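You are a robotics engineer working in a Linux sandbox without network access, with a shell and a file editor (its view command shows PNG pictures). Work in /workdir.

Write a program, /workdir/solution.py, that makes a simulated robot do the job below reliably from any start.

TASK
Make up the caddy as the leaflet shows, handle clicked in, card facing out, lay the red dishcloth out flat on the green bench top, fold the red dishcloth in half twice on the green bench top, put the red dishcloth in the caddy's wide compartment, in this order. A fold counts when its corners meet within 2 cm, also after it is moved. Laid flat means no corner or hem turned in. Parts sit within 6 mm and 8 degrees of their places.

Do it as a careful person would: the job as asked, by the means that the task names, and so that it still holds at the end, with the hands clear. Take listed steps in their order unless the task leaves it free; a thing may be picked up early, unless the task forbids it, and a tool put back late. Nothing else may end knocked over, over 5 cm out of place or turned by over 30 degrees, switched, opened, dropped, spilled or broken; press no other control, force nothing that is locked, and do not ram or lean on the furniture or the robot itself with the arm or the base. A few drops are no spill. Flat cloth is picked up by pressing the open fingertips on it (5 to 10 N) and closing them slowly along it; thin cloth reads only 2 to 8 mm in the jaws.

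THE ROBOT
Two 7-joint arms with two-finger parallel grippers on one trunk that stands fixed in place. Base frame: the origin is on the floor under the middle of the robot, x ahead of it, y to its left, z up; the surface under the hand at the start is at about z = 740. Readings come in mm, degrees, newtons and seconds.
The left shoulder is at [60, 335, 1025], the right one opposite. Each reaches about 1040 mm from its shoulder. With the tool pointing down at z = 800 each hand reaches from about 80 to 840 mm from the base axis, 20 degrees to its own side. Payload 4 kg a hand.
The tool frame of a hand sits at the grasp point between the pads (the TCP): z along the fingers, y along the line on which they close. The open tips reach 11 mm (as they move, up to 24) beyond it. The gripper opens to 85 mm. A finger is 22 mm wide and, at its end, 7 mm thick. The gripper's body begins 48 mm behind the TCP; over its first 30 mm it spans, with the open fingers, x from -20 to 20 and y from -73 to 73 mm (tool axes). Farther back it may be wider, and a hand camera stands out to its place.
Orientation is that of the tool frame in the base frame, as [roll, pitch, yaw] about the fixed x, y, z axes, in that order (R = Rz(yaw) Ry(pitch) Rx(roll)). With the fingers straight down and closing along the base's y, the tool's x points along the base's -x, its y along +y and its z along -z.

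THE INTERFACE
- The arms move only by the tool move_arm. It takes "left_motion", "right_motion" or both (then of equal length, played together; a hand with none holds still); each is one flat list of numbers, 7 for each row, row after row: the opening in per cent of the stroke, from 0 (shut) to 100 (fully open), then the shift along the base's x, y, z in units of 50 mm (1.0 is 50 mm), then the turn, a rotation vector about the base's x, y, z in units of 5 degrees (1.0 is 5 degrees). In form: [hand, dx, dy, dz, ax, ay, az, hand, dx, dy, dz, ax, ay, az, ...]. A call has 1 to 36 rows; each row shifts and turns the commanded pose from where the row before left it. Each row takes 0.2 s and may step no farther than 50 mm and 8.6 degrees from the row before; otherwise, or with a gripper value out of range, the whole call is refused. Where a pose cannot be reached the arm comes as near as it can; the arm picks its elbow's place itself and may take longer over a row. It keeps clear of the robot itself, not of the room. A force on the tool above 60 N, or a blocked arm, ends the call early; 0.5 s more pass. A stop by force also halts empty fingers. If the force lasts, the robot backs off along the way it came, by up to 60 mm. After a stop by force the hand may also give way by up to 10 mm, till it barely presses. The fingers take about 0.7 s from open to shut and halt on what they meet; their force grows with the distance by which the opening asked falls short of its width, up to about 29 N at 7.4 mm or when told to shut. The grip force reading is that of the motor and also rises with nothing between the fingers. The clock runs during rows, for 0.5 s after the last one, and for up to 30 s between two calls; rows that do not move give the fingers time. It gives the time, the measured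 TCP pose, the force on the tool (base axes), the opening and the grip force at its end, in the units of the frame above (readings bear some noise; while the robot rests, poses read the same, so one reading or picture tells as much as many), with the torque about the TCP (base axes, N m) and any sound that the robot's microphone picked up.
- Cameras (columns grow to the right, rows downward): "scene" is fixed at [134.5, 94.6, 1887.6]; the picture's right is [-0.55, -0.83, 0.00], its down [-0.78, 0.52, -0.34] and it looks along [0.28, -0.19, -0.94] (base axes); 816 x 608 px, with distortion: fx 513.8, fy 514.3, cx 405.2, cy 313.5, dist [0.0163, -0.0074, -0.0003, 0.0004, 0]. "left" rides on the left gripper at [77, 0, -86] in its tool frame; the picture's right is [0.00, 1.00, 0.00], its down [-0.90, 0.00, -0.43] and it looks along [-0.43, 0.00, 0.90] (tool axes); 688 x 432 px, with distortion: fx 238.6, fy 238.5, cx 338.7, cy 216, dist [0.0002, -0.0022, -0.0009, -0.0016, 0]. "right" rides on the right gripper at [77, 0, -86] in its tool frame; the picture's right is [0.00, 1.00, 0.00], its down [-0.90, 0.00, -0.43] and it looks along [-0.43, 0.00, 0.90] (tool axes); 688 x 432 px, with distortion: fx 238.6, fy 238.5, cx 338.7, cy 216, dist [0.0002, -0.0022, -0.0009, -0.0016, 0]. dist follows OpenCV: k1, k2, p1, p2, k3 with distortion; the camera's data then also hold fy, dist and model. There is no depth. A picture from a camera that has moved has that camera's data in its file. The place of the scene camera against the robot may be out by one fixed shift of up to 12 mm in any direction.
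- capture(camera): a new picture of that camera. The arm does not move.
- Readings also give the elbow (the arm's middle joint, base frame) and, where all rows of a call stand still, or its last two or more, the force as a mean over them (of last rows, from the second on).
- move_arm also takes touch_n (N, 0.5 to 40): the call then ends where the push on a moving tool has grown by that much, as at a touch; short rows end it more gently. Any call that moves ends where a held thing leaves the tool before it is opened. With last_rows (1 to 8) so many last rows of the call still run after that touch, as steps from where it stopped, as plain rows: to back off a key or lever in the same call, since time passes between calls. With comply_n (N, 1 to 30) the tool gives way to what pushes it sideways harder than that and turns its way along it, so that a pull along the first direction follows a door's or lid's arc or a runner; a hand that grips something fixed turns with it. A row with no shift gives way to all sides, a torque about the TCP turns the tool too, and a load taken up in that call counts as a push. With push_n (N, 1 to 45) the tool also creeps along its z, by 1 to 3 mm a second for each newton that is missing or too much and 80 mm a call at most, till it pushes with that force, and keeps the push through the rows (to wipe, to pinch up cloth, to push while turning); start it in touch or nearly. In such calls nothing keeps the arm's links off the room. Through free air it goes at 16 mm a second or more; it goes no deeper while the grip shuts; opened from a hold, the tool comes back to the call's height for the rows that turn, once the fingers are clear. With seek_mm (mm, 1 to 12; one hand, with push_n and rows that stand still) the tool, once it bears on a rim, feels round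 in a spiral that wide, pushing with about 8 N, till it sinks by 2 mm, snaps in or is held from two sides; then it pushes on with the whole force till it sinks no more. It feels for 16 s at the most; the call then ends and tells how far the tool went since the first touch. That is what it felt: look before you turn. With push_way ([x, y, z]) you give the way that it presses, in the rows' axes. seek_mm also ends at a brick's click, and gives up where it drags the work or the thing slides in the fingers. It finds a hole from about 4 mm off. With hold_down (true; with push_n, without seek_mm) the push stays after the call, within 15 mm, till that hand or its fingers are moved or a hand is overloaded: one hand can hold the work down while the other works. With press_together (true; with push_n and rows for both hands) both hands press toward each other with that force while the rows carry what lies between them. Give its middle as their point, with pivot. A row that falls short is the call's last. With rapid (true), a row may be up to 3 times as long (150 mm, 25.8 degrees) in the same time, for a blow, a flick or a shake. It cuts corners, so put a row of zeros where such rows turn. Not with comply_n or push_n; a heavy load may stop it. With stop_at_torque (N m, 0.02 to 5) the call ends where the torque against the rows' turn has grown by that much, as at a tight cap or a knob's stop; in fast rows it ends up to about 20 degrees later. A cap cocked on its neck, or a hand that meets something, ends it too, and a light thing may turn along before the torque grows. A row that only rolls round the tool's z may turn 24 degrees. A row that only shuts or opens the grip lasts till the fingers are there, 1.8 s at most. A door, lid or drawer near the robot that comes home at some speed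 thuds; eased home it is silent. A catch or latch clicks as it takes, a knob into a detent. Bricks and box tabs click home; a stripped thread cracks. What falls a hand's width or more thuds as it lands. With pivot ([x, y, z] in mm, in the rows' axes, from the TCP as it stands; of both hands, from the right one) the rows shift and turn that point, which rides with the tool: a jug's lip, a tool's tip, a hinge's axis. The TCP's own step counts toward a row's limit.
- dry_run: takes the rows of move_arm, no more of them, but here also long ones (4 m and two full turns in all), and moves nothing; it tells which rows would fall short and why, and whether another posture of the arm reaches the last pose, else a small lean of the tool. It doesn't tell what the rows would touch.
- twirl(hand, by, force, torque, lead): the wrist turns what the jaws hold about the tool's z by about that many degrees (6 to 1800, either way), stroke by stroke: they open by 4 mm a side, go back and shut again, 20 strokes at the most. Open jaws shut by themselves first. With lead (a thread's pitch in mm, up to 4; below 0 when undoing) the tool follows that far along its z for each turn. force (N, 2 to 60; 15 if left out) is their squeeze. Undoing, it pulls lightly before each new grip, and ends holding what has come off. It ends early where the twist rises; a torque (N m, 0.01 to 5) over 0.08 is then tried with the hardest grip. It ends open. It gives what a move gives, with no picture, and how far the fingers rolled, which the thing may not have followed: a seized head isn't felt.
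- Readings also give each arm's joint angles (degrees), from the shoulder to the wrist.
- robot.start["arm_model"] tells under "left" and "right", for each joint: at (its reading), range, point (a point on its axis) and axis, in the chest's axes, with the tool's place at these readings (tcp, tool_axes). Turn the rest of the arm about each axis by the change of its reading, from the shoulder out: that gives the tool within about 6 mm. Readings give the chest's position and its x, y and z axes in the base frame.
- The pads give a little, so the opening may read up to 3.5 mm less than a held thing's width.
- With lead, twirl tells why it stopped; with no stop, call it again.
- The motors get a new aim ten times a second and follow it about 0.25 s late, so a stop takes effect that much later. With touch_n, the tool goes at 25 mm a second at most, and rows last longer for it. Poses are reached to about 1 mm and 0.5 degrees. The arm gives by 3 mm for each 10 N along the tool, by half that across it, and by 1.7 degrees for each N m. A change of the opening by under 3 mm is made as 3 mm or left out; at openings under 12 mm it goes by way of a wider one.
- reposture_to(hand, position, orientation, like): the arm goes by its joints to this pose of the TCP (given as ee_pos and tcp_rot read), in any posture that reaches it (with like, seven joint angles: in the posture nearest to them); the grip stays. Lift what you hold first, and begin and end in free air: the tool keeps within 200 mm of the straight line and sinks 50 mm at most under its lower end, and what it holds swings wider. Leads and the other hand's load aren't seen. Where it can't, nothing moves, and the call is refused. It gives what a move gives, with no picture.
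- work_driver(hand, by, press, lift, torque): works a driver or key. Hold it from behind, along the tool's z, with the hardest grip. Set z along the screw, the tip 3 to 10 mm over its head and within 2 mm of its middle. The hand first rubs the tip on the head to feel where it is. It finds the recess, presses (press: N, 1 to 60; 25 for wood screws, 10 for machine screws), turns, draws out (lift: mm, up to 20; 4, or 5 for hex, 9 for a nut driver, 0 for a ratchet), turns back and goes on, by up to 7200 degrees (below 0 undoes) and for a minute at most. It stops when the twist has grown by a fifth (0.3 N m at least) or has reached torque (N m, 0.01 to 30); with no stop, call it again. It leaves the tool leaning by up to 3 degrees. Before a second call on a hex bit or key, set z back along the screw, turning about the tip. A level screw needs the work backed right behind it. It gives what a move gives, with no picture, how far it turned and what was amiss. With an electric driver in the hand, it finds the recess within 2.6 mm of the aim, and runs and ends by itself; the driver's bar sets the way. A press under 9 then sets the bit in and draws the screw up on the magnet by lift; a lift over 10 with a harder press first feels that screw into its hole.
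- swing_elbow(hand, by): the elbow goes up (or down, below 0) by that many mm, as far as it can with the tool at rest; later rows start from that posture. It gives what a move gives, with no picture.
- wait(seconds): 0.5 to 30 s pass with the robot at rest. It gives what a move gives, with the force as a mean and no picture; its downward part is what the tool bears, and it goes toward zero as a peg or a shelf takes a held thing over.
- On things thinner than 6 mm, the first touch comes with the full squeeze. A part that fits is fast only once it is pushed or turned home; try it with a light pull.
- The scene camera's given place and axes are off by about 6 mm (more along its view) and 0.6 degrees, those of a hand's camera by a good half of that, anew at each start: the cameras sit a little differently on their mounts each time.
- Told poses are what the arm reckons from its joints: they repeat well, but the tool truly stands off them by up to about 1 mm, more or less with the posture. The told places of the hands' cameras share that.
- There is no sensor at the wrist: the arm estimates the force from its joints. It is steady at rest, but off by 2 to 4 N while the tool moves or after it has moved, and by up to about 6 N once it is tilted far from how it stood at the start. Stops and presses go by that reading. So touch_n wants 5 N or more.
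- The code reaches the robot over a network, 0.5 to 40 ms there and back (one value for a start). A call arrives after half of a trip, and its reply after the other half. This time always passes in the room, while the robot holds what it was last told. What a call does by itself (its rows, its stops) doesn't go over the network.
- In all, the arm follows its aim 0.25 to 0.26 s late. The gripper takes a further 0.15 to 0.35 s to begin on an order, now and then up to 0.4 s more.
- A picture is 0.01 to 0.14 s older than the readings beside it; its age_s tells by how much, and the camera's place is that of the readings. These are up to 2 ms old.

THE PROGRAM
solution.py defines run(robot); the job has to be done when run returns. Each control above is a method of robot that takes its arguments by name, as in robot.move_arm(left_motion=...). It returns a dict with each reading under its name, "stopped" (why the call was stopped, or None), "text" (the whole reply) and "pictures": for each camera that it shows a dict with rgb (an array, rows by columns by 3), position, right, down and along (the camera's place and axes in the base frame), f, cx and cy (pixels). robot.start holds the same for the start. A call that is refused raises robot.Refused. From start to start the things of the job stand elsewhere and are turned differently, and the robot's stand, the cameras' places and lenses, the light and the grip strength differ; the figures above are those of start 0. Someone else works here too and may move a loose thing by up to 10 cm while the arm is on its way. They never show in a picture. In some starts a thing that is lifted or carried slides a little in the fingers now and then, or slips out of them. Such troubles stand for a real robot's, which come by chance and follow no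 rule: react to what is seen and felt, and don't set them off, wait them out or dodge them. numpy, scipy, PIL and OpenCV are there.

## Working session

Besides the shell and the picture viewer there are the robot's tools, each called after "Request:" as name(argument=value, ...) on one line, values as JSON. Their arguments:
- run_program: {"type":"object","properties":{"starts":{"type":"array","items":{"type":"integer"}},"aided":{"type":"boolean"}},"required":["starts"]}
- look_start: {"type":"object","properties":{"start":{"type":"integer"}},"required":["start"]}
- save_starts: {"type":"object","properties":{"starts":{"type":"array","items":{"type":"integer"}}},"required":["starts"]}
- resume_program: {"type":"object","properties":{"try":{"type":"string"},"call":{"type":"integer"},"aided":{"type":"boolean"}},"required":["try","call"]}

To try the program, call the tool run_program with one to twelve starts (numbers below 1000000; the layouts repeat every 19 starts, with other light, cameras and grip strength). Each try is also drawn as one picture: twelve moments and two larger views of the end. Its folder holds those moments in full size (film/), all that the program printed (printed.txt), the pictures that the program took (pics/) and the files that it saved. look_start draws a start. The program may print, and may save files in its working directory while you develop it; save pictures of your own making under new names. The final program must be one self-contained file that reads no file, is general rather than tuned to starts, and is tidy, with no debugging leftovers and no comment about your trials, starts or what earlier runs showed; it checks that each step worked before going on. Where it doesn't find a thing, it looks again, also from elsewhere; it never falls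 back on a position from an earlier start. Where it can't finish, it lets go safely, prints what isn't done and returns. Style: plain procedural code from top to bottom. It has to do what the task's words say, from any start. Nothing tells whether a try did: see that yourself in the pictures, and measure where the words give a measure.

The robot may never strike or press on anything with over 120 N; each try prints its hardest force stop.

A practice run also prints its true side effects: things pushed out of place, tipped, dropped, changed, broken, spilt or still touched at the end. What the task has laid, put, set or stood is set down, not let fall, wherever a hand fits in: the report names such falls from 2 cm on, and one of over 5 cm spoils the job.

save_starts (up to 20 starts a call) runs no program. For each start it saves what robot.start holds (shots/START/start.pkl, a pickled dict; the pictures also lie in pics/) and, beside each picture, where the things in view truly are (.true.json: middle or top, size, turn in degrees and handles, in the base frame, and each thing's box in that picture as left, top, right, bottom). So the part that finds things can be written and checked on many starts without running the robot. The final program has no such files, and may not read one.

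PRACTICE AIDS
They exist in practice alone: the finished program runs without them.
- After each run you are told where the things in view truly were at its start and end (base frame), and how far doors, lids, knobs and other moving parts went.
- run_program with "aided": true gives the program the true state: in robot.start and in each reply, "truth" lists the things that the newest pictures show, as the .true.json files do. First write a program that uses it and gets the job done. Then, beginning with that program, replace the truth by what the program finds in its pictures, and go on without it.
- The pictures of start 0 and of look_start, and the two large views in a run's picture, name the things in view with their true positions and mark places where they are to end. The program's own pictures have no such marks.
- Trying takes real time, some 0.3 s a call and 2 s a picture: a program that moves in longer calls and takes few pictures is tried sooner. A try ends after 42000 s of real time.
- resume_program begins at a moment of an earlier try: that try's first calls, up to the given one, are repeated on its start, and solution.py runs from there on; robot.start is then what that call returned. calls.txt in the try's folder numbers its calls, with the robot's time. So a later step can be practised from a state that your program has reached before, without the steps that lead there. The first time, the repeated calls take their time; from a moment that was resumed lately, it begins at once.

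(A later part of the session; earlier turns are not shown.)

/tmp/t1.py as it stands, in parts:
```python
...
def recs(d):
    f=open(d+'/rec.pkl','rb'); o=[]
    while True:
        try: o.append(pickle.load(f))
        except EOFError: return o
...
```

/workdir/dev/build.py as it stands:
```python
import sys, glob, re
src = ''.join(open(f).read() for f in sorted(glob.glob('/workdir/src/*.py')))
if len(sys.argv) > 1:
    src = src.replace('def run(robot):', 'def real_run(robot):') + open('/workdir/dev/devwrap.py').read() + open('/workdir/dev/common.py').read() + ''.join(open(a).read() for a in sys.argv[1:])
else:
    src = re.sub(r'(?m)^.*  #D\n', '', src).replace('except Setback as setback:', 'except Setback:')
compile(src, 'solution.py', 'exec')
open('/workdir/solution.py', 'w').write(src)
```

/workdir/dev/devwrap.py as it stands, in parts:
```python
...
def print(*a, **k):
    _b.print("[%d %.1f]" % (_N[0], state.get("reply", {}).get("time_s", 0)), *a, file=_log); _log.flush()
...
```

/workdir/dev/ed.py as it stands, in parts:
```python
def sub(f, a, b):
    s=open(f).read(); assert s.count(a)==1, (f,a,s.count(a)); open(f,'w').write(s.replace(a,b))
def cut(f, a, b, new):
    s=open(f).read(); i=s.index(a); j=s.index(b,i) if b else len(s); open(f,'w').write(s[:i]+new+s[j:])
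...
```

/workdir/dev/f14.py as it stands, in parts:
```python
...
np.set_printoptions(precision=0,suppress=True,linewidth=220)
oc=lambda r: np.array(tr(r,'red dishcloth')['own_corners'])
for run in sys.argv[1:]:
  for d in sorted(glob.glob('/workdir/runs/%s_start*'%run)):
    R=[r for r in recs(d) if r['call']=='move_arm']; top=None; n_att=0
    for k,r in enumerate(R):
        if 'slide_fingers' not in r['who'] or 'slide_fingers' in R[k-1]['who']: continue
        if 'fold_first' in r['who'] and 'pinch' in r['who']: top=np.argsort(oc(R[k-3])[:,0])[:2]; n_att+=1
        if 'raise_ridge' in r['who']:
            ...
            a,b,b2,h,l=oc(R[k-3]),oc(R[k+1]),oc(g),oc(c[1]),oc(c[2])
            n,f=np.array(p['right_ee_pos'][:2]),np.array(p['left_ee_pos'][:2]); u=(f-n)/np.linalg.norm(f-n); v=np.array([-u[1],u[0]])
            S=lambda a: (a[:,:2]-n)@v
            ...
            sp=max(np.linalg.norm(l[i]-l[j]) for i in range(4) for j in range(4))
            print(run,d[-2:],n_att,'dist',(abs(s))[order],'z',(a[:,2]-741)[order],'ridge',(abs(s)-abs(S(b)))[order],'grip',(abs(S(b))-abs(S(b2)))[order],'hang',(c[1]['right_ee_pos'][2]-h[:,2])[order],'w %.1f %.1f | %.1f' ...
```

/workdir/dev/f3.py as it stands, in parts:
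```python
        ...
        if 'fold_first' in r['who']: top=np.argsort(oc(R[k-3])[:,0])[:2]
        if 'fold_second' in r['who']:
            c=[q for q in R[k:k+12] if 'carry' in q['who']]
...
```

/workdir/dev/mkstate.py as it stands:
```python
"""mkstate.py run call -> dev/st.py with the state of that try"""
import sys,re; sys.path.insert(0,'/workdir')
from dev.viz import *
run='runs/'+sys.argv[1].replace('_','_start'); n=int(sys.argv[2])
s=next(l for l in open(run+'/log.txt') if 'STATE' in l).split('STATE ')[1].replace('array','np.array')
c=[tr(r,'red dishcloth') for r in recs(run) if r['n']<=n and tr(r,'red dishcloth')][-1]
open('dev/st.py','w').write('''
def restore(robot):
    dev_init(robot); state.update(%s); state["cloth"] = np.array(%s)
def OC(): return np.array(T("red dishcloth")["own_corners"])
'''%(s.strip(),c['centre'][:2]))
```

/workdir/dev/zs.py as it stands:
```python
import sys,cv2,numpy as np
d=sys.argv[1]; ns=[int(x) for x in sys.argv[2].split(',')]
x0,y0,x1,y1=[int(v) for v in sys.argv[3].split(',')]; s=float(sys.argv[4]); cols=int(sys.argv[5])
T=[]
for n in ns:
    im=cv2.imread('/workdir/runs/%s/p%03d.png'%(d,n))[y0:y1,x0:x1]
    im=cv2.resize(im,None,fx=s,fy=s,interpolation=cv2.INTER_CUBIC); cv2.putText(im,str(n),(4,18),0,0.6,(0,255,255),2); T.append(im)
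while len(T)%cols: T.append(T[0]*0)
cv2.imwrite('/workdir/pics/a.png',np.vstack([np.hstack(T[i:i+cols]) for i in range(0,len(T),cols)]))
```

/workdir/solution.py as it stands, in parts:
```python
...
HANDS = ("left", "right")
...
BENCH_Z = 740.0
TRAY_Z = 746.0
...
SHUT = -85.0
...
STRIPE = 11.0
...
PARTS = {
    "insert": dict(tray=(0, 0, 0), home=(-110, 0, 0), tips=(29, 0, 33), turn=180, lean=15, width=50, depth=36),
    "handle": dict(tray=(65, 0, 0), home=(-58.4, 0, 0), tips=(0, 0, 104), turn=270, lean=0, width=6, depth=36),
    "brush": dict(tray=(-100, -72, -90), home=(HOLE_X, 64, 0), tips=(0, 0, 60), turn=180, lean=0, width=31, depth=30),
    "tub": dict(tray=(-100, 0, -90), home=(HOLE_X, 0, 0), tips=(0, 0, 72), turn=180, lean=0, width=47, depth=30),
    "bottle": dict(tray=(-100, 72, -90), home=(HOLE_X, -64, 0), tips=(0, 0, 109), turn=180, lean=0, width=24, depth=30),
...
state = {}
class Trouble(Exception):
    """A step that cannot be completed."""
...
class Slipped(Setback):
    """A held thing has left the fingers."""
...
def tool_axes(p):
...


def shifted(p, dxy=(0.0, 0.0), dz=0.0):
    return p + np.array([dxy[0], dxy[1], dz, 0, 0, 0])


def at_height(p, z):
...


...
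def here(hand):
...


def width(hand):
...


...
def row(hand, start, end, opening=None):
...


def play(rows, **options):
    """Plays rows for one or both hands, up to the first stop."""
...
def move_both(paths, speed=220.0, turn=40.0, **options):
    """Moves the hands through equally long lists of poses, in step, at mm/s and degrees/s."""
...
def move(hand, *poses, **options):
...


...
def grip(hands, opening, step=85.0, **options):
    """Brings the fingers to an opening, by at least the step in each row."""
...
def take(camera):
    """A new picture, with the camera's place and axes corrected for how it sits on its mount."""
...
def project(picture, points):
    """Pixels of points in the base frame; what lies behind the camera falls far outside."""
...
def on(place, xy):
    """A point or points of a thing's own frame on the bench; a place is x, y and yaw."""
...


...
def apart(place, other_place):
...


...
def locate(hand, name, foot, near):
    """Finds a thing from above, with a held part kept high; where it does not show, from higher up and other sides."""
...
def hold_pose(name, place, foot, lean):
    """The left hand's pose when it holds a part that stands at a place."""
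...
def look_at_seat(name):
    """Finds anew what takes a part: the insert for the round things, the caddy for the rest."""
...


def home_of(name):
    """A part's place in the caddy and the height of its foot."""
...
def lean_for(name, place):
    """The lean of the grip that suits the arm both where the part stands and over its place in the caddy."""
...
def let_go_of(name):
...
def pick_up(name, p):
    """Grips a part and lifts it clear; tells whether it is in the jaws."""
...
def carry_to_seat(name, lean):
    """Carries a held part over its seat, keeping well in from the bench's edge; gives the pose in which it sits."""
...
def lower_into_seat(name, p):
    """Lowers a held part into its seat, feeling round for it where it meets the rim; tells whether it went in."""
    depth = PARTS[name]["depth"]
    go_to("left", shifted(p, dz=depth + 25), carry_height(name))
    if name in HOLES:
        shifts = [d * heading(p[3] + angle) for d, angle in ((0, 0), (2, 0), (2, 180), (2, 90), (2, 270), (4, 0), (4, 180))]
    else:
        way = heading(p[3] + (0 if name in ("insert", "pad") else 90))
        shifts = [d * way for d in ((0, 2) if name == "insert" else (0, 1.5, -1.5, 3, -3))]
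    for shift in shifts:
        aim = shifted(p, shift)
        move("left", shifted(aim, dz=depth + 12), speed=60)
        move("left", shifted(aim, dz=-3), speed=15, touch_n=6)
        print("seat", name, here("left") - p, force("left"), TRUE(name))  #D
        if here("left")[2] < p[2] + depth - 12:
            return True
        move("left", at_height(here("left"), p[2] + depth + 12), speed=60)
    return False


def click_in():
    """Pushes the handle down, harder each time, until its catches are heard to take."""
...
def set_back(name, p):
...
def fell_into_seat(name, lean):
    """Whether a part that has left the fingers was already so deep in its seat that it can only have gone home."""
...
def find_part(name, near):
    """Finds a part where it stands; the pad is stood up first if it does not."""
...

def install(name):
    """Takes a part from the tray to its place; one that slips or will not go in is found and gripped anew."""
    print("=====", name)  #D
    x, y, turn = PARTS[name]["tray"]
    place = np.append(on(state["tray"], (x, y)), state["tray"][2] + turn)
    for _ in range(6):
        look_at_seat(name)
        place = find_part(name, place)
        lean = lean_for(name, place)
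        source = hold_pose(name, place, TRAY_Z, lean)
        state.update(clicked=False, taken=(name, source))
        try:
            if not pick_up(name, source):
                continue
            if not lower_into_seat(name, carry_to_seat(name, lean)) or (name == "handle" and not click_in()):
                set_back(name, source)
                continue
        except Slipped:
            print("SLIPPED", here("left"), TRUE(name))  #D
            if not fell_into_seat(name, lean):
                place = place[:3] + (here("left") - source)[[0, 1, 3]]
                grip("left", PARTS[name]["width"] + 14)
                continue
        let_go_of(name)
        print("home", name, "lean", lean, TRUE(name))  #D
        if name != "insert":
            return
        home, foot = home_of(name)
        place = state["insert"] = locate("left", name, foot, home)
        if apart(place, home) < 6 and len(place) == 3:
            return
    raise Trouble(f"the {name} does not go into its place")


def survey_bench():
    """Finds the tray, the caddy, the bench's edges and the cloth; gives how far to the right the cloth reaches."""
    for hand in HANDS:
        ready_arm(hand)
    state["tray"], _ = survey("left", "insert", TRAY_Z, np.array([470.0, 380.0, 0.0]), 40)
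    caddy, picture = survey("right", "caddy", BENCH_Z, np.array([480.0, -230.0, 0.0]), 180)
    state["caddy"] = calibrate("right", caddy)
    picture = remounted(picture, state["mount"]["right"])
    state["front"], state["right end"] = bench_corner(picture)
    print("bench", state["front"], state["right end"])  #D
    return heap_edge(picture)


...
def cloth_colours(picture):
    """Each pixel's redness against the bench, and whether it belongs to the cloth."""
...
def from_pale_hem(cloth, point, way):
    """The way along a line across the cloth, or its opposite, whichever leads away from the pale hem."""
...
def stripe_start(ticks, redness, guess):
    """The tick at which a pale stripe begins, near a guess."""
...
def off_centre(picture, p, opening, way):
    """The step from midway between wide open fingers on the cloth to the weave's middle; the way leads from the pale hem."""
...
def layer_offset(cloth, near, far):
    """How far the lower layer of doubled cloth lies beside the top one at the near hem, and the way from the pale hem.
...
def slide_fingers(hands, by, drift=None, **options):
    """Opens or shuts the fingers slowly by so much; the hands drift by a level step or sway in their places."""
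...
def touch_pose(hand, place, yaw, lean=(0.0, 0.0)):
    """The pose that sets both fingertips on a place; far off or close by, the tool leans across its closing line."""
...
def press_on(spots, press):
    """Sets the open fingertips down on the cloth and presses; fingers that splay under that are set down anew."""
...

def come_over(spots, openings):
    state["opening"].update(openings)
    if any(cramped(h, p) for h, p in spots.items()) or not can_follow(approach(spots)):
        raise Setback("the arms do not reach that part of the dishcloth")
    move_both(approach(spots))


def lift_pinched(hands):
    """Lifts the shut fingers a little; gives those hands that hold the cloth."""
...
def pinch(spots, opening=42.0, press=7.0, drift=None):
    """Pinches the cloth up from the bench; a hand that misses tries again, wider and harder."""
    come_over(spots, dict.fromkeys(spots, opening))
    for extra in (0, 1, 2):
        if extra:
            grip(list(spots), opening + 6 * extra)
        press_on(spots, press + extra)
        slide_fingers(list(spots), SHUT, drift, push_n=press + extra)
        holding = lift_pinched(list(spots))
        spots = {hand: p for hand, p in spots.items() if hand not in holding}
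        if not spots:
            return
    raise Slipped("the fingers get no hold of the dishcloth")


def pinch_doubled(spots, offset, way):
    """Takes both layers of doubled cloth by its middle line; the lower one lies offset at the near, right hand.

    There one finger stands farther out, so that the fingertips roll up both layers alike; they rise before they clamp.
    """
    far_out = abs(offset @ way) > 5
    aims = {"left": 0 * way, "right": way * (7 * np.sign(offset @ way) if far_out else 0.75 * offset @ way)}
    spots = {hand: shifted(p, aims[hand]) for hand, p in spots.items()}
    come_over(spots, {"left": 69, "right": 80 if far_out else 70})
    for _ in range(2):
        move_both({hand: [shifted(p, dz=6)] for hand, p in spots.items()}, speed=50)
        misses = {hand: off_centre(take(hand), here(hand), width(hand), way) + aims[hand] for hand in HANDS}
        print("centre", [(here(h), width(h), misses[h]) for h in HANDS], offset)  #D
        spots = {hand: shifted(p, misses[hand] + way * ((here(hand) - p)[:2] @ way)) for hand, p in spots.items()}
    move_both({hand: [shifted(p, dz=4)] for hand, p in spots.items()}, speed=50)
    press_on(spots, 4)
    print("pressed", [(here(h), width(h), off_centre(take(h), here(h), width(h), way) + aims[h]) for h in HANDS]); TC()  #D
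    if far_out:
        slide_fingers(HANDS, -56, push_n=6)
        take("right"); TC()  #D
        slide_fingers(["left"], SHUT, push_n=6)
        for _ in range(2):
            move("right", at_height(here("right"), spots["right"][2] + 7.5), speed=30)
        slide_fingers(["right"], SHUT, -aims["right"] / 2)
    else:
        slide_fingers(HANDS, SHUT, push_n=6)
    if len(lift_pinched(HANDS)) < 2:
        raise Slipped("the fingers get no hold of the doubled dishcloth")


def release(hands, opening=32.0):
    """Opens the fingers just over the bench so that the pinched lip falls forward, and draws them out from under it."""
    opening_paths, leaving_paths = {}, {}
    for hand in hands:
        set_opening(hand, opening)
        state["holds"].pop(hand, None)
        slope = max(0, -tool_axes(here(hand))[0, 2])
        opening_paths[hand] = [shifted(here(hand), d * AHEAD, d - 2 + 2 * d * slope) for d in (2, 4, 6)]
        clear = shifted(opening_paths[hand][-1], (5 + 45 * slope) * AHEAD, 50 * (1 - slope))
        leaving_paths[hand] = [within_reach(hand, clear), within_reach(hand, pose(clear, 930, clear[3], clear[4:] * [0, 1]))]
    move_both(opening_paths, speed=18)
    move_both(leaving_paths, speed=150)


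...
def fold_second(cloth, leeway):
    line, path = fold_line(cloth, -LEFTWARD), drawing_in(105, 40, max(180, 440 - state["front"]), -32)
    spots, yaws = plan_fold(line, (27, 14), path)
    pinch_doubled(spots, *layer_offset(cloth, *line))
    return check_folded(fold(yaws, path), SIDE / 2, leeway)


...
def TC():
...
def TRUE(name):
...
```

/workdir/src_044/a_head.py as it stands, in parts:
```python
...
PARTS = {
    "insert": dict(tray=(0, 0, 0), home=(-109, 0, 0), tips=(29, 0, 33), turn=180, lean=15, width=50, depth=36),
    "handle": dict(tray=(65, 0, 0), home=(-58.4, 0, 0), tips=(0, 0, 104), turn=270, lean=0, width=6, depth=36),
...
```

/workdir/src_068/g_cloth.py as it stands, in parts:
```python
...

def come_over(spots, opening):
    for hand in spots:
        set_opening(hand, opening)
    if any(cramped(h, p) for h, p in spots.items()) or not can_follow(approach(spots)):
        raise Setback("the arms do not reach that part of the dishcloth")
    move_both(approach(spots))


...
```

View /workdir/pics/a.png

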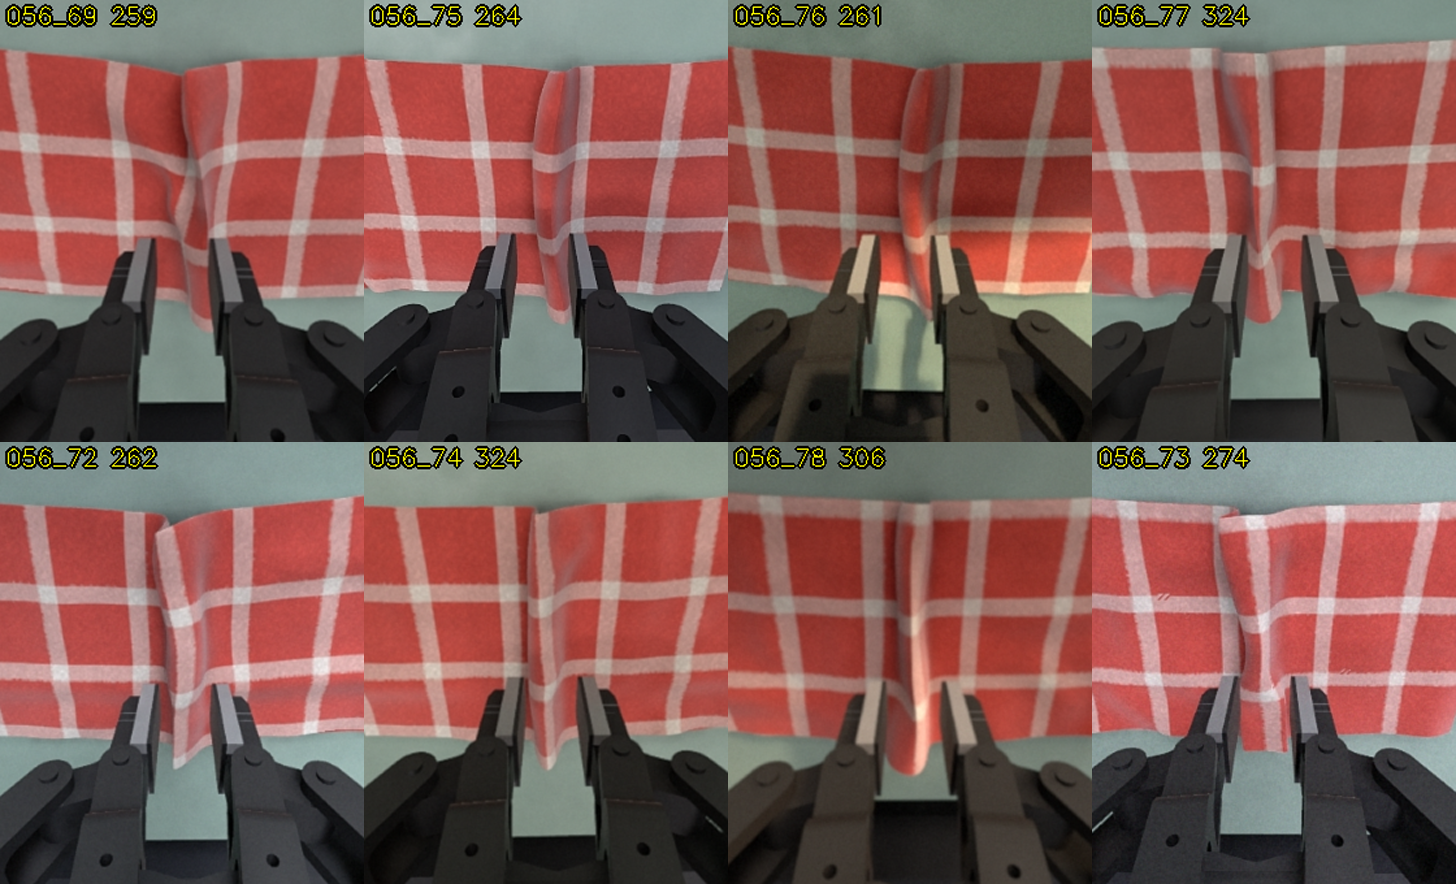

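```bash
cd /workdir; cat > dev/f15.py <<'EOF'
"""direct fold 2: movement of the corners by stage"""
import sys,glob; sys.path.insert(0,'/workdir')
from dev.viz import *
np.set_printoptions(precision=0,suppress=True,linewidth=220)
oc=lambda r: np.array(tr(r,'red dishcloth')['own_corners'])
for run in sys.argv[1:]:
  for d in sorted(glob.glob('/workdir/runs/%s_start*'%run)):
    R=[r for r in recs(d) if r['call']=='move_arm']; top=None; done=False
    for k,r in enumerate(R):
        if 'slide_fingers' not in r['who'] or not any('pinch' in w for w in r['who']) or 'slide_fingers' in R[k-1]['who']: continue
        if 'fold_first' in r['who']: top=np.argsort(oc(R[k-3])[:,0])[:2]
        if 'fold_second' in r['who'] and not done:
            done=True
            c=[q for q in R[k:k+12] if 'carry' in q['who']]
            if len(c)<3: continue
            li=R[R.index(c[0])-1]; cl=R[R.index(c[0])-2]
            p=R[k-1]
            a,b,b2,h0,h,l=oc(R[k-3]),oc(cl),oc(li),oc(c[0]),oc(c[1]),oc(c[2])
            n,f=np.array(p['right_ee_pos'][:2]),np.array(p['left_ee_pos'][:2]); u=(f-n)/np.linalg.norm(f-n); v=np.array([-u[1],u[0]])
            S=lambda a: (a[:,:2]-n)@v
            Tt=lambda a: (a[:,:2]-n)@u
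            s=S(a)
            order=sorted(range(4),key=lambda i:(i not in top, s[i]))
            sp=max(np.linalg.norm(l[i]-l[j]) for i in range(4) for j in range(4))
            o=(s[order[2]]+s[order[3]]-s[order[0]]-s[order[1]])/2
            print(run,d[-2:],order,'o %+.1f'%o,'c %+.1f'%((s[order[0]]+s[order[1]])/2),'close',(abs(s)-abs(S(b)))[order],'dx',(Tt(b)-Tt(a))[order],'lift',(abs(S(b))-abs(S(b2)))[order],'w %.1f %.1f %.1f'%(cl['right_width'],li['right_width'],c[0]['right_width']),'top',(c[0]['right_ee_pos'][2]-h0[:,2])[order],'hang',(c[1]['right_ee_pos'][2]-h[:,2])[order],'%.0f'%sp)
EOF
python dev/f15.py 075 044 042 | sed 's/\. / /g; s/\.\]/]/g'
```

```text
075 79 [0, 3, 1, 2] o +9.9 c -12.2 close [33 32 33 31] dx [-6 -4 -4 -1] lift [4 9 4 5] w 4.1 4.1 4.1 top [143 126 145 148] hang [142 124 144 146] 26
075 80 [0, 3, 1, 2] o +2.9 c -5.5 close [34 30 33 28] dx [-2  1 -2  3] lift [ 3  1  3 -6] w 3.7 3.7 3.3 top [142 139 145 159] hang [141 136 144 172] 44
075 82 [0, 3, 1, 2] o -1.0 c -3.2 close [33 31 33 31] dx [-3  2 -2  1] lift [1 5 1 5] w 6.5 6.5 6.1 top [134 130 141 129] hang [134 132 140 128] 10
075 83 [0, 3, 1, 2] o +4.0 c -3.9 close [32 34 32 29] dx [-3  2 -2  1] lift [ 3  2  3 -4] w 3.6 3.6 3.2 top [142 140 144 158] hang [140 138 144 170] 45
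075 84 [0, 3, 1, 2] o +3.5 c -3.5 close [33 32 32 31] dx [-2  1 -2  1] lift [2 4 2 5] w 3.9 3.9 3.7 top [140 138 142 146] hang [138 136 142 144] 17
075 85 [0, 3, 1, 2] o +7.9 c -7.8 close [33 30 30 30] dx [-4  3 -3  3] lift [ 7 -1  6 -3] w 4.1 4.1 4.1 top [142 137 145 159] hang [141 139 144 173] 46
075 88 [0, 3, 1, 2] o +2.9 c -4.9 close [34 33 35 28] dx [-5  2 -4  4] lift [2 9 2 5] w 3.6 3.1 3.1 top [142 136 146 147] hang [141 135 145 146] 16
075 89 [0, 3, 1, 2] o +3.0 c -4.4 close [34 34 33 32] dx [-4  3 -3  3] lift [ 0 17  1 16] w 4.9 3.8 3.8 top [142 135 145 145] hang [141 135 145 144] 11
075 90 [1, 2, 0, 3] o -5.5 c +4.7 close [28 31 27 22] dx [5 3 5 8] lift [-1  6 -3  2] w 3.6 2.9 2.9 top [141 139 158 158] hang [142 138 183 177] 97
044 55 [1, 0, 2, 3] o -2.6 c -0.8 close [33 28 32 26] dx [-6  2 -5  3] lift [5 3 5 5] w 4.3 4.3 4.1 top [143 140 144 141] hang [143 141 145 141] 14
044 56 [1, 0, 2, 3] o -4.0 c -1.3 close [34 25 31 23] dx [1 5 4 7] lift [-1  6 -4  5] w 4.8 4.4 4.4 top [141 142 156 142] hang [140 142 157 143] 27
044 58 [1, 0, 2, 3] o -6.0 c +0.8 close [30 28 27 25] dx [-2  9 -1  9] lift [ 4  5 -0  5] w 4.0 4.0 4.0 top [139 138 157 140] hang [139 138 159 140] 20
044 59 [2, 1, 3, 0] o +1.5 c -3.8 close [35 30 34 29] dx [-0  9 -0 10] lift [2 3 3 3] w 4.8 4.5 4.5 top [140 140 144 142] hang [139 139 143 143] 13
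044 61 [0, 3, 1, 2] o +3.5 c -2.8 close [34 31 33 30] dx [-3  0 -3  1] lift [3 5 2 4] w 4.0 4.0 4.0 top [140 140 142 145] hang [139 139 142 145] 9
044 62 [1, 0, 2, 3] o -4.5 c +1.1 close [31 29 27 28] dx [3 3 4 4] lift [1 4 1 4] w 4.5 4.5 4.0 top [138 139 156 139] hang [136 138 158 138] 25
044 63 [1, 0, 2, 3] o -5.0 c -1.2 close [22 13 22 13] dx [22 37 22 36] lift [1 2 1 1] w 2.9 2.9 2.9 top [154 155 156 156] hang [155 157 166 163] 17
044 64 [0, 3, 1, 2] o +7.5 c -3.8 close [32 31 32 31] dx [2 6 2 5] lift [0 5 0 5] w 4.4 4.4 4.4 top [140 124 146 142] hang [140 123 145 139] 46
044 66 [1, 0, 2, 3] o -4.0 c +0.8 close [34 29 26 28] dx [-7  4 -3  5] lift [-0  4 -1  4] w 4.5 4.5 4.5 top [136 139 152 138] hang [135 140 155 138] 21
042 31 [0, 3, 1, 2] o -1.0 c +0.0 close [29 35 30 34] dx [0 4 0 4] lift [ 4 -4  4 -3] w 6.5 5.1 5.1 top [139 139 146 149] hang [137 140 145 149] 11
042 33 [0, 3, 1, 2] o +2.5 c +0.7 close [41 32 36 28] dx [-13   4 -10   6] lift [-7  2 -7  1] w 3.6 3.6 3.6 top [140 144 156 158] hang [139 144 156 159] 26
042 34 [1, 0, 2, 3] o -4.5 c -1.1 close [35 37 29 29] dx [-4 -7  1 -1] lift [0 2 0 3] w 4.0 4.0 4.0 top [139 138 159 140] hang [137 138 157 140] 17
042 35 [3, 2, 0, 1] o -1.9 c +0.8 close [33 28 34 27] dx [-2  4 -1  2] lift [4 6 3 5] w 4.4 4.4 4.4 top [139 143 144 144] hang [138 140 142 143] 9
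042 36 [1, 0, 2, 3] o -5.1 c +0.3 close [37 27 29 25] dx [-1  4  4  6] lift [-4  5 -4  5] w 5.5 4.7 4.7 top [141 142 158 143] hang [141 143 161 143] 21
042 37 [0, 3, 1, 2] o +5.0 c -1.9 close [29 31 30 25] dx [-1  4  0  7] lift [ 5 -1  4 -1] w 3.8 3.5 3.5 top [140 130 143 143] hang [140 131 143 143] 12
042 38 [1, 0, 2, 3] o +0.4 c +0.7 close [34 43 33 40] dx [-6 -2 -5  1] lift [ 2 -6  1 -4] w 4.0 4.0 4.0 top [135 136 143 145] hang [134 135 141 146] 11
042 39 [0, 3, 1, 2] o +2.0 c +1.6 close [28 32 26 32] dx [2 4 4 4] lift [ 4 -1  4 -4] w 6.5 6.0 4.8 top [138 133 147 159] hang [137 134 146 162] 33
042 40 [0, 3, 1, 2] o +4.0 c -2.9 close [33 31 34 31] dx [-4  3 -4  3] lift [1 3 1 3] w 4.9 4.3 4.1 top [141 132 146 149] hang [138 133 145 147] 16
042 41 [1, 0, 2, 3] o -3.5 c -1.7 close [40 27 30 26] dx [-3  6 -0  6] lift [-6  5 -5  5] w 3.5 3.5 3.5 top [130 140 142 137] hang [130 137 141 136] 22
042 42 [0, 3, 1, 2] o +3.5 c +0.0 close [30 34 30 33] dx [-1  4  0  3] lift [5 3 4 4] w 4.1 4.1 4.1 top [141 142 144 145] hang [140 141 143 144] 9
```

```bash
cd /workdir; sed -n 205,300p src/f_see_cloth.py; cat dev/e40.py dev/e29.py dev/lim2.py dev/lr.sh
```

```text
def rectangle_of(cloth, towards):
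    """The rectangle round the cloth: its middle, its axis nearest to a way, its length along and across that."""
    middle, size, turn = cv2.minAreaRect(cloth["outline"].astype(np.float32))
    quarters = int(round(wrap(angle_of(towards) - turn) / 90))
    return np.array(middle), heading(turn + 90 * quarters), np.roll(size, quarters)


def is_pack(cloth):
    """Whether the cloth lies folded small, rather than crumpled or spread."""
    return len(cloth["checks"]) > 4 and 0.84 * rectangle_of(cloth, AHEAD)[2].prod() < cloth["area"] < 0.34 * SIDE ** 2


def section(cloth, point, way):
    """The cloth along a line: the distances from the point at which it lies, and its redness there."""
    ticks = np.arange(-220, 221)
    band = point + ticks[:, None, None] * way + np.arange(-7, 8)[:, None] * left_of(way)
    inside = np.flatnonzero(read_at(cloth, "mask", band).mean(1) > 0.5)
    if len(inside) < 60:
        raise Setback("the dishcloth does not lie as expected")
    span = slice(inside[0], inside[-1] + 1)
    return ticks[span], read_at(cloth, "redness", band).mean(1)[span]


def from_pale_hem(cloth, point, way):
    """The way along a line across the cloth, or its opposite, whichever leads away from the pale hem."""
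    redness = section(cloth, point, way)[1]
    return way if redness[3:9].mean() < redness[-9:-3].mean() else -way


def stripe_start(ticks, redness, guess):
    """The tick at which a pale stripe begins, near a guess."""
    near = np.abs(ticks - guess - STRIPE / 2) < 22
    paleness = np.clip((redness[near].max() + redness[near].min()) / 2 - redness[near], 0, None)
    return np.average(ticks[near], weights=paleness) - STRIPE / 2


def half_way(cloth, point, way):
    """The weave's middle on a line across the cloth; the fourth stripe from the pale hem begins there."""
    way = from_pale_hem(cloth, point, way)
    ticks, redness = section(cloth, point, way)
    return point + way * stripe_start(ticks, redness, ticks.mean())


def off_centre(picture, p, opening, way):
    """The step from midway between wide open fingers on the cloth to the weave's middle; the way leads from the pale hem."""
    def profile(image, points):
        pixels = project(picture, points[:, None] + ticks[:, None] * np.append(way, 0)).astype(np.float32)
        return np.median(cv2.remap(image, pixels[..., 0], pixels[..., 1], cv2.INTER_LINEAR), 0)

    ticks, (across, _, down) = np.arange(-58, 58.1, 0.2), tool_axes(p).T
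    brightness = profile(picture["rgb"].mean(2, dtype=np.float32), p[:3] + 11 * across - np.arange(12)[:, None] * down)
    darkening = -np.gradient(gaussian_filter(np.log(brightness + 10), 3)) * np.sign(ticks)
    pad_backs = [ticks[np.argmax(darkening * (np.abs(ticks - side * (opening / 2 + 7)) < 6))] for side in (-1, 1)]
    between = p[:3] + 18 * down - np.arange(36)[:, None] * across
    between[:, 2] = BENCH_Z + 4
    print("pads %.1f %.1f" % tuple(pad_backs), "stripe %.1f" % stripe_start(ticks, profile(cloth_colours(picture)[0], between), 0), way)  #D
    return way * (stripe_start(ticks, profile(cloth_colours(picture)[0], between), 0) - np.mean(pad_backs))


def layer_offset(cloth, near, far):
    """How far the lower layer of doubled cloth lies beside the top one at the near hem, and the way from the pale hem.

    The outline shows part of it; and the weave hangs askew, longer from the corner where its two pale hems meet.
    """
    along = unit(far - near)
    way = from_pale_hem(cloth, near + 25 * along, left_of(along))
    ticks = section(cloth, near + 20 * along, way)[0]
    return way * (0.45 * (ticks[0] + ticks[-1]) + 2.8 * from_pale_hem(cloth, near + 25 * way, along) @ along), way


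def fold_line(cloth, way):
    """The two ends, right and left, of the line on which the cloth folds in half along a way."""
    middle, way, size = rectangle_of(cloth, way)
    right, left = (half_way(cloth, middle + side * (size[1] / 2 - 28) * left_of(way), way) for side in (-1, 1))
    ticks, _ = section(cloth, (right + left) / 2, unit(left - right))
    return [(right + left) / 2 + end * unit(left - right) for end in (ticks[0] + 1, ticks[-1] - 1)]


def jut_of(cloth):
    """How far the lower layers reach out beyond the top one at the near right corner, going by the top one's stripes."""
    middle, way, _ = rectangle_of(cloth, AHEAD)
    ways = np.array([way, left_of(way)])
    offsets = (cloth["outline"] - middle) @ ways.T
    corner = middle + offsets[(offsets < 0).all(1)].min(0) @ ways
    ticks = np.arange(85)[:, None]
    patch = read_at(cloth, "redness", corner + ticks[:, None] * ways[0] + ticks * ways[1])
    juts = []
    for lines in (patch[:, 15:65], patch[15:65].T):
        redness = gaussian_filter(np.median(lines, 1), 3)
        stripe = 36 + redness[36:].argmin()
        pale_hem = stripe > 50 and redness[stripe - 47] < (redness[stripe] + redness[stripe - 24]) / 2
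        juts.append(max(0, stripe - CHECK - STRIPE / 2 - pale_hem * STRIPE))
    print("juts", juts)  #D
    return np.hypot(*juts)
def dev_main(robot):
    restore(robot)
    cloth = view_cloth(z=1000); TC()
    fold_second(cloth, 30)
def dev_main(robot):
    global fold_and_stow_cloth
    inner = fold_and_stow_cloth
    def fold_and_stow_cloth():
        print("STATE", {k: state[k] for k in ("front", "middle", "tray edge", "caddy", "mount", "tray", "right end")})
        print("PARTS", {n: TRUE(n) for n in PARTS})
        inner()
    real_run(robot)
    print("PARTS", {n: TRUE(n) for n in PARTS})
ATTEMPTS = 3; ROUNDS = 10
_T0 = _time.time(); _note = note
def note(reply):
    if _time.time() - _T0 > 47 * 60: raise RuntimeError("wall budget")
    return _note(reply)
#!/bin/bash
# newest run: log and its last pictures
r=$(ls -d runs/* | tail -1); date; echo $r; grep -v juts $r/log.txt | cut -c1-190
python dev/pm.py 3 0.8 $(basename $r | sed 's/start//'):$(ls $r/p[0-9]*.png | sed 's/.*p0*\([0-9]*\).png/\1/' | tail -${1:-6} | paste -sd,)
```

```bash
cd /workdir; cat dev/ed.py
python - <<'EOF'
import sys; sys.path.insert(0,'/workdir')
from dev.ed import *
sub(F,'''def stripe_start(ticks, redness, guess):
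    """The tick at which a pale stripe begins, near a guess."""
    near = np.abs(ticks - guess - STRIPE / 2) < 22''','''def stripe_start(ticks, redness, guess, reach=22.0):
    """The tick at which a pale stripe begins, near a guess."""
    near = np.abs(ticks - guess - STRIPE / 2) < reach''')
cut(F,'def off_centre(','def layer_offset(','''def stripes_between(picture, p, opening, way, guesses):
    """Where stripes begin, near guesses, from midway between wide open fingers; the way leads from the pale hem."""
    def profile(image, points):
        pixels = project(picture, points[:, None] + ticks[:, None] * np.append(way, 0)).astype(np.float32)
        return np.median(cv2.remap(image, pixels[..., 0], pixels[..., 1], cv2.INTER_LINEAR), 0)

    ticks, (across, _, down) = np.arange(-62, 62.1, 0.2), tool_axes(p).T
    brightness = profile(picture["rgb"].mean(2, dtype=np.float32), p[:3] + 11 * across - np.arange(12)[:, None] * down)
    darkening = -np.gradient(gaussian_filter(np.log(brightness + 10), 3)) * np.sign(ticks)
    pad_backs = [ticks[np.argmax(darkening * (np.abs(ticks - side * (opening / 2 + 7)) < 6))] for side in (-1, 1)]
    between = p[:3] + 18 * down - np.arange(30)[:, None] * across
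    between[:, 2] = BENCH_Z + 4
    redness = profile(cloth_colours(picture)[0], between)
    print("pads %.1f %.1f" % tuple(pad_backs), way)  #D
    return np.array([stripe_start(ticks - np.mean(pad_backs), redness, guess, 13) for guess in guesses])


''')
cut(G,'def pinch_doubled(','def release(','''def centre_over(spots, way, guesses, aim=0.0):
    """Shifts open hands along a way until the guessed stripes lie evenly between the fingers; gives the poses and the stripes."""
    for _ in range(2):
        move_both({hand: [shifted(p, dz=12)] for hand, p in spots.items()}, speed=50)
        seen = {hand: stripes_between(take(hand), here(hand), width(hand), way, guesses) for hand in spots}
        print("centre", [(here(h), width(h), seen[h]) for h in spots])  #D
        spots = {hand: shifted(p, way * (seen[hand].mean() + aim + (here(hand) - p)[:2] @ way)) for hand, p in spots.items()}
    move_both({hand: [shifted(p, dz=12)] for hand, p in spots.items()}, speed=50)
    return spots, seen


def raise_ridge(spots, way, offset):
    """Pushes both layers of doubled cloth up into a ridge through two spots; there the lower one lies offset along a way."""
    middle = np.mean([p[:2] + 18 * tool_axes(p)[:2, 2] for p in spots.values()], 0)
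    spot = {"left": touch_pose("left", middle, spots["left"][3])}
    come_over(spot, 66)
    press_on(centre_over(spot, way, [0], offset / 4)[0], 5)
    slide_fingers(["left"], -44, push_n=6)
    move("left", shifted(here("left"), dz=60), speed=100)
    print("ridge", offset); TC()  #D


def pinch_ridge(spots, way):
    """Takes a ridge at two spots: the fingertips draw its two feet together alike, rise off the flat cloth and clamp."""
    come_over(spots, 85)
    spots, stripes = centre_over(spots, way, [-29, 29])
    state["opening"].update({hand: np.clip(np.ptp(stripes[hand]) - 25, 30, 48) for hand in HANDS})
    play({hand: [row(hand, here(hand), here(hand))] for hand in HANDS})
    press_on(spots, 4)
    print("pressed", [(here(h), width(h)) for h in HANDS]); take("right"); TC()  #D
    slide_fingers(HANDS, -16, push_n=6)
    print("drawn", [(here(h), width(h)) for h in HANDS]); take("right"); TC()  #D
    for _ in range(2):
        move_both({hand: [at_height(here(hand), p[2] + 8)] for hand, p in spots.items()}, speed=30)
    slide_fingers(HANDS, SHUT)
    if len(lift_pinched(HANDS)) < 2:
        raise Slipped("the fingers get no hold of the doubled dishcloth")


''')
sub(G,'''def come_over(spots, openings):
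    state["opening"].update(openings)''','''def come_over(spots, opening):
    state["opening"].update(dict.fromkeys(spots, opening))''')
sub(G,'come_over(spots, dict.fromkeys(spots, opening))','come_over(spots, opening)')
sub(G,'''    pinch_doubled(spots, *layer_offset(cloth, *line))
''','''    way, offset = layer_offset(cloth, *line)
    raise_ridge(spots, way, offset)
    pinch_ridge(spots, way)
''')
sub(F,'''    """How far the lower layer of doubled cloth lies beside the top one at the near hem, and the way from the pale hem.
''','''    """The way from the pale hem of doubled cloth, and how far that way the lower layer lies beside the top one at the near hem.
''')
sub(F,'''    return way * (0.45 * (ticks[0] + ticks[-1]) + 2.8 * from_pale_hem(cloth, near + 25 * way, along) @ along), way''','''    return way, 0.45 * (ticks[0] + ticks[-1]) + 2.8 * from_pale_hem(cloth, near + 25 * way, along) @ along''')
# insert
sub(A,'home=(-110, 0, 0)','home=(-109, 0, 0)')
sub(E,'''        if here("left")[2] < p[2] + depth - 12:
            return True
''','''        if here("left")[2] < p[2] + depth - 12:
            return name != "insert" or here("left")[2] < p[2] + 3
''')
cut(E,'def install(','def survey_bench(','''def install(name):
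    """Takes a part from the tray to its place; one that slips, lies propped or will not go in is set down and gripped anew."""
    print("=====", name)  #D
    x, y, turn = PARTS[name]["tray"]
    place = stand = np.append(on(state["tray"], (x, y)), state["tray"][2] + turn)
    for _ in range(8):
        look_at_seat(name)
        place = find_part(name, place)
        propped = len(place) > 3
        stand = stand if propped else place
        lean = lean_for(name, stand)
        source = hold_pose(name, place, TRAY_Z, lean)
        state.update(clicked=False, taken=(name, hold_pose(name, stand, TRAY_Z, lean)))
        try:
            if not pick_up(name, source):
                continue
            if propped or not lower_into_seat(name, carry_to_seat(name, lean)) or (name == "handle" and not click_in()):
                set_back(*state["taken"])
                place = stand
                continue
        except Slipped:
            print("SLIPPED", here("left"), TRUE(name))  #D
            if not fell_into_seat(name, lean):
                place = place[:3] + (here("left") - source)[[0, 1, 3]]
                grip("left", PARTS[name]["width"] + 14)
                continue
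        let_go_of(name)
        print("home", name, "lean", lean, TRUE(name))  #D
        if name != "insert":
            return
        home, foot = home_of(name)
        place = state["insert"] = locate("left", name, foot, home)
        if apart(place, home) < 6 and len(place) == 3:
            return
    raise Trouble(f"the {name} does not go into its place")


''')
EOF
python dev/mkstate.py 044_58 251; cat dev/st.py | cut -c1-400; python dev/build.py dev/st.py dev/e40.py; python -m pyflakes solution.py 2>/dev/null | head; grep -h "seat insert" runs/0{38,42,43,44,56,75}_start*/log.txt | awk '{print}' | sed 's/.*seat insert \[//' | awk '{print $3}' | sort -n | tr '\n' ' '
```

```text
def sub(f, a, b):
    s=open(f).read(); assert s.count(a)==1, (f,a,s.count(a)); open(f,'w').write(s.replace(a,b))
def cut(f, a, b, new):
    s=open(f).read(); i=s.index(a); j=s.index(b,i) if b else len(s); open(f,'w').write(s[:i]+new+s[j:])
A,B,C,D,E,F,G=['/workdir/src/'+n+'.py' for n in 'a_head b_motion c_camera d_see_parts e_assembly f_see_cloth g_cloth'.split()]

def restore(robot):
    dev_init(robot); state.update({'front': np.int64(227), 'middle': np.array([407. , -84.2]), 'tray edge': np.float64(156.39902838692166), 'caddy': np.array([ 393.9, -459.9,   -0.5]), 'mount': {'left': np.array([-2. ,  2.8, -3.8, -0.2, -0.1,  0. ]), 'right': np.array([-1.1,  3.4,  3.6, -0.1, -0.2,  0.1])}, 'tray': np.array([433.3, 267.5,   0.3]), 'right end': np.int64(-635)}); state["cloth"] = np
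def OC(): return np.array(T("red dishcloth")["own_corners"])
-2. -1.3 -0.8 -0.8 -0.8 -0.7 -0.6 -0.5 -0.5 -0.4 -0.4 -0.4 -0.4 -0.4 -0.3 -0.3 -0.3 -0.3 -0.3 -0.2 -0.2 -0.2 -0.2 -0.2 -0.2 -0.1 -0.1 -0.1 -0.1 -0.1 -0.1 0. 0. 0.1 0.1 0.1 0.1 0.1 0.1 0.1 0.1 0.1 0.1 0.2 0.2 0.2 0.2 0.3 0.3 0.4 0.4 0.4 0.4 0.4 0.5 0.5 0.5 0.6 0.7 0.7 0.7 0.8 0.8 3.4 3.6 3.7 4.6 10.6 10.6 11.1 11.9 13.4 14.5 16.4 16.5 20.6 21.3 24.3 24.6 26.6 28.6 29.9 30. 31.1 32.7 33. 33.7 33.8 34.3 34.4 34.7 34.8 34.9 34.9 35.3 35.6 35.8 35.9 37. 
```

```bash
cd /workdir; sed -i 's/return name != "insert" or here("left")\[2\] < p\[2\] + 3/return name != "insert" or here("left")[2] < p[2] + 8/' src/e_assembly.py; python dev/build.py dev/st.py dev/e17.py dev/e17m.py; python dev/mock.py 3 400 2>&1 | tail -3; python dev/build.py dev/st.py dev/e40.py; python -c "import ast;ast.parse(open('solution.py').read())"
```

```text
[185 274.3] end card (array([ 177.9, -591.8,   95. ]), 2, [746.0, 801.0])
[185 274.3] end pad (array([ 169., -480.,   95.]), 0, [746.0, 796.0])
sim time 274.2999999999997
```

Request:
resume_program(try="runs/044_start58", call=251, aided=true)

```text
start 58: the program ran to its end; ended at 517 s after 43 calls; force stops 0; side effects: none; picture: runs/076_start58/film.png
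truly, at the start (base frame, mm): teal caddy middle [415.0, -329.0, 760.0], turned -100.0 degrees; white caddy insert middle [430.0, 270.0, 771.0], turned 0.0 degrees; dish gel bottle middle [329.0, 342.0, 810.0], turned -90.0 degrees; scouring powder tub middle [330.0, 270.0, 796.0], turned -90.0 degrees; pot brush middle [330.0, 198.0, 790.0], turned -90.0 degrees; combo price card middle [262.0, 320.0, 773.0], turned -90.0 degrees; green scouring pad middle [262.0, 208.0, 771.0], turned -90.0 degrees; teal caddy handle middle [495.0, 271.0, 811.0], turned 0.0 degrees; red dishcloth middle [467.0, 36.0, 757.0], its own corners [[432.0, 108.0, 742.0], [371.0, -2.0, 750.0], [437.0, -30.0, 765.0], [591.0, 84.0, 741.0]], 32% lying open; green bench top top [620.0, -35.0, 740.0], turned 90.0 degrees; caddy's wide compartment top [395.0, -377.0, 744.0], turned -100.0 degrees; caddy parts tray middle [380.0, 270.0, 755.0], turned -90.0 degrees; caddy leaflet middle [739.0, -46.0, 873.0], turned -105.0 degrees
truly, at the end (base frame, mm): teal caddy middle [392.0, -448.0, 760.0], turned 0.0 degrees; white caddy insert middle [284.0, -460.0, 769.0], turned 0.0 degrees; dish gel bottle middle [277.0, -525.0, 808.0], turned 0.0 degrees; scouring powder tub middle [277.0, -461.0, 794.0], turned 0.0 degrees; pot brush middle [277.0, -395.0, 788.0], turned -1.0 degrees; combo price card middle [443.0, -569.0, 779.0], turned 0.0 degrees; green scouring pad middle [443.0, -340.0, 777.0], turned -1.0 degrees; teal caddy handle middle [334.0, -459.0, 809.0], turned 0.0 degrees; red dishcloth middle [382.0, 31.0, 744.0], its own corners [[313.0, -42.0, 748.0], [318.0, -36.0, 741.0], [300.0, -24.0, 741.0], [316.0, -42.0, 746.0]], 27% lying open; green bench top top [620.0, -35.0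, 740.0], turned 90.0 degrees; caddy's wide compartment top [442.0, -460.0, 744.0], turned 0.0 degrees; caddy parts tray middle [379.0, 270.0, 755.0], turned -90.0 degrees; caddy leaflet middle [740.0, -46.0, 873.0], turned -105.0 degrees
```

```bash
cd /workdir; grep -v juts runs/076_start58/log.txt | cut -c1-230; ls runs/076_start58/p0*.png
```

```text
[2 460.9]    see: area 0.53 whole ['0:4/f2', '0:145/f2', '2:142/f5', '2:2/f6'] open 0.52
[2 460.9]       cloth 336,137,7 336,-158,3 337,-164,1 335,131,3 d [295, 6, 295, 7, 301, 289] open 0.52
[7 465.1] pads -38.2 41.8 [-0. -1.]
[7 465.1] centre [(array([408.9, -14.2, 776.8, 178.1,   0. ,   0.1]), 66.3, array([-0.7]))]
[9 465.9] pads -38.2 41.6 [-0. -1.]
[9 465.9] centre [(array([408.8, -14.4, 775.8, 177.7,   0.2,  -0.3]), 66.3, array([-1.]))]
[14 472.2] STOP stopped in row 3 (left hand): the held thing left the tool; the commanded pose is now the measured one
[16 474.9] ridge 5.050000000000001
[16 474.9]       cloth 338,116,8 343,-142,3 344,-149,1 336,110,3 d [258, 7, 259, 8, 265, 252] open 0.44
[20 480.3] pads -47.4 51.2 [-0. -1.]
[21 480.3] pads -50.4 51.2 [-0. -1.]
[21 480.3] centre [(array([464.5, -15.9, 776.4, 178.1, -12.6,   0.1]), 85.1, array([-24.5,  23.7])), (array([352.7, -12.3, 775.6, 178.2,  12.7,  -0.7]), 85.1, array([-31.1,  35. ]))]
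[23 481.1] pads -47.4 51.4 [-0. -1.]
[24 481.1] pads -50.6 51.2 [-0. -1.]
[24 481.1] centre [(array([464.9, -15.9, 775.4, 178.2, -12.3,   0.8]), 85.1, array([-24.4,  23.5])), (array([353.7, -14.3, 777. , 178.1,  12.5,  -0.2]), 85.1, array([-32.7,  34.1]))]
[28 485.3] pressed [(array([463.9, -15.8, 766.8, 178.1, -12.7,   0.4]), 30.4), (array([353.3, -15.4, 766.7, 177.7,  12.7,  -0.8]), 42.4)]
[29 485.3]       cloth 338,116,8 343,-142,3 344,-149,1 336,110,3 d [258, 7, 259, 8, 265, 252] open 0.44
[30 487.4] drawn [(array([463.9, -16.1, 767.9, 178.1, -12.9,   0.4]), 13.1), (array([353.6, -14.4, 768. , 177.7,  12.8,  -0.8]), 23.6)]
[31 487.4]       cloth 339,108,7 339,-133,3 340,-139,1 337,103,3 d [241, 6, 242, 6, 247, 236] open 0.41
[34 496.2] pinch [('left', array([463.6, -15.5, 772.2, 178.1, -13. ,   0.6]), 4.0), ('right', array([353.3, -14.6, 772.6, 177.7,  12.8,  -0.8]), 4.8)]
[34 496.2]       cloth 336,107,7 339,-134,3 341,-142,1 336,102,3 d [241, 8, 244, 6, 249, 236] open 0.41
[35 497.1]    lifted [4.0, 4.8]
[37 502.3] hangs [(array([194.1,  94.5, 899.6, 270. ,  -4.2, -11.9]), 4.0), (array([195. , -13.6, 899.3, 269.9,   0.1,  11.6]), 4.4)]
[37 502.3]       cloth 176,-41,20 198,-33,18 187,-18,-1 180,-40,21 d [23, 26, 31, 4, 33, 19] open 0.07
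[38 505.8] laid [(array([441.4,  93.7, 775.7, 270.1, -31.9, -11.9]), 3.6), (array([440.4, -14. , 775.9, 270. , -32.2,  12.1]), 4.8)]
[38 505.8]       cloth 310,-42,8 316,-36,1 299,-23,1 314,-41,6 d [11, 21, 23, 4, 23, 7] open 0.24
[43 517.0]    see: area 0.28 whole ['1:199/f5', '2:136/f12', '1:139/f3'] open 0.27
[43 517.0] FOLDED [160.5 159. ] 1.14 jut 12.4
[43 517.0]       cloth 313,-42,8 318,-36,1 300,-24,1 316,-42,6 d [10, 21, 24, 3, 23, 8] open 0.27
runs/076_start58/p002.png
runs/076_start58/p007.png
runs/076_start58/p009.png
runs/076_start58/p020.png
runs/076_start58/p021.png
runs/076_start58/p023.png
runs/076_start58/p024.png
runs/076_start58/p029.png
runs/076_start58/p031.png
runs/076_start58/p043.png
```

```bash
cd /workdir; python dev/zs.py 076_start58 9,23,24,29,31,43 180,80,500,360 1.5 3
```

```text
(no output)
```

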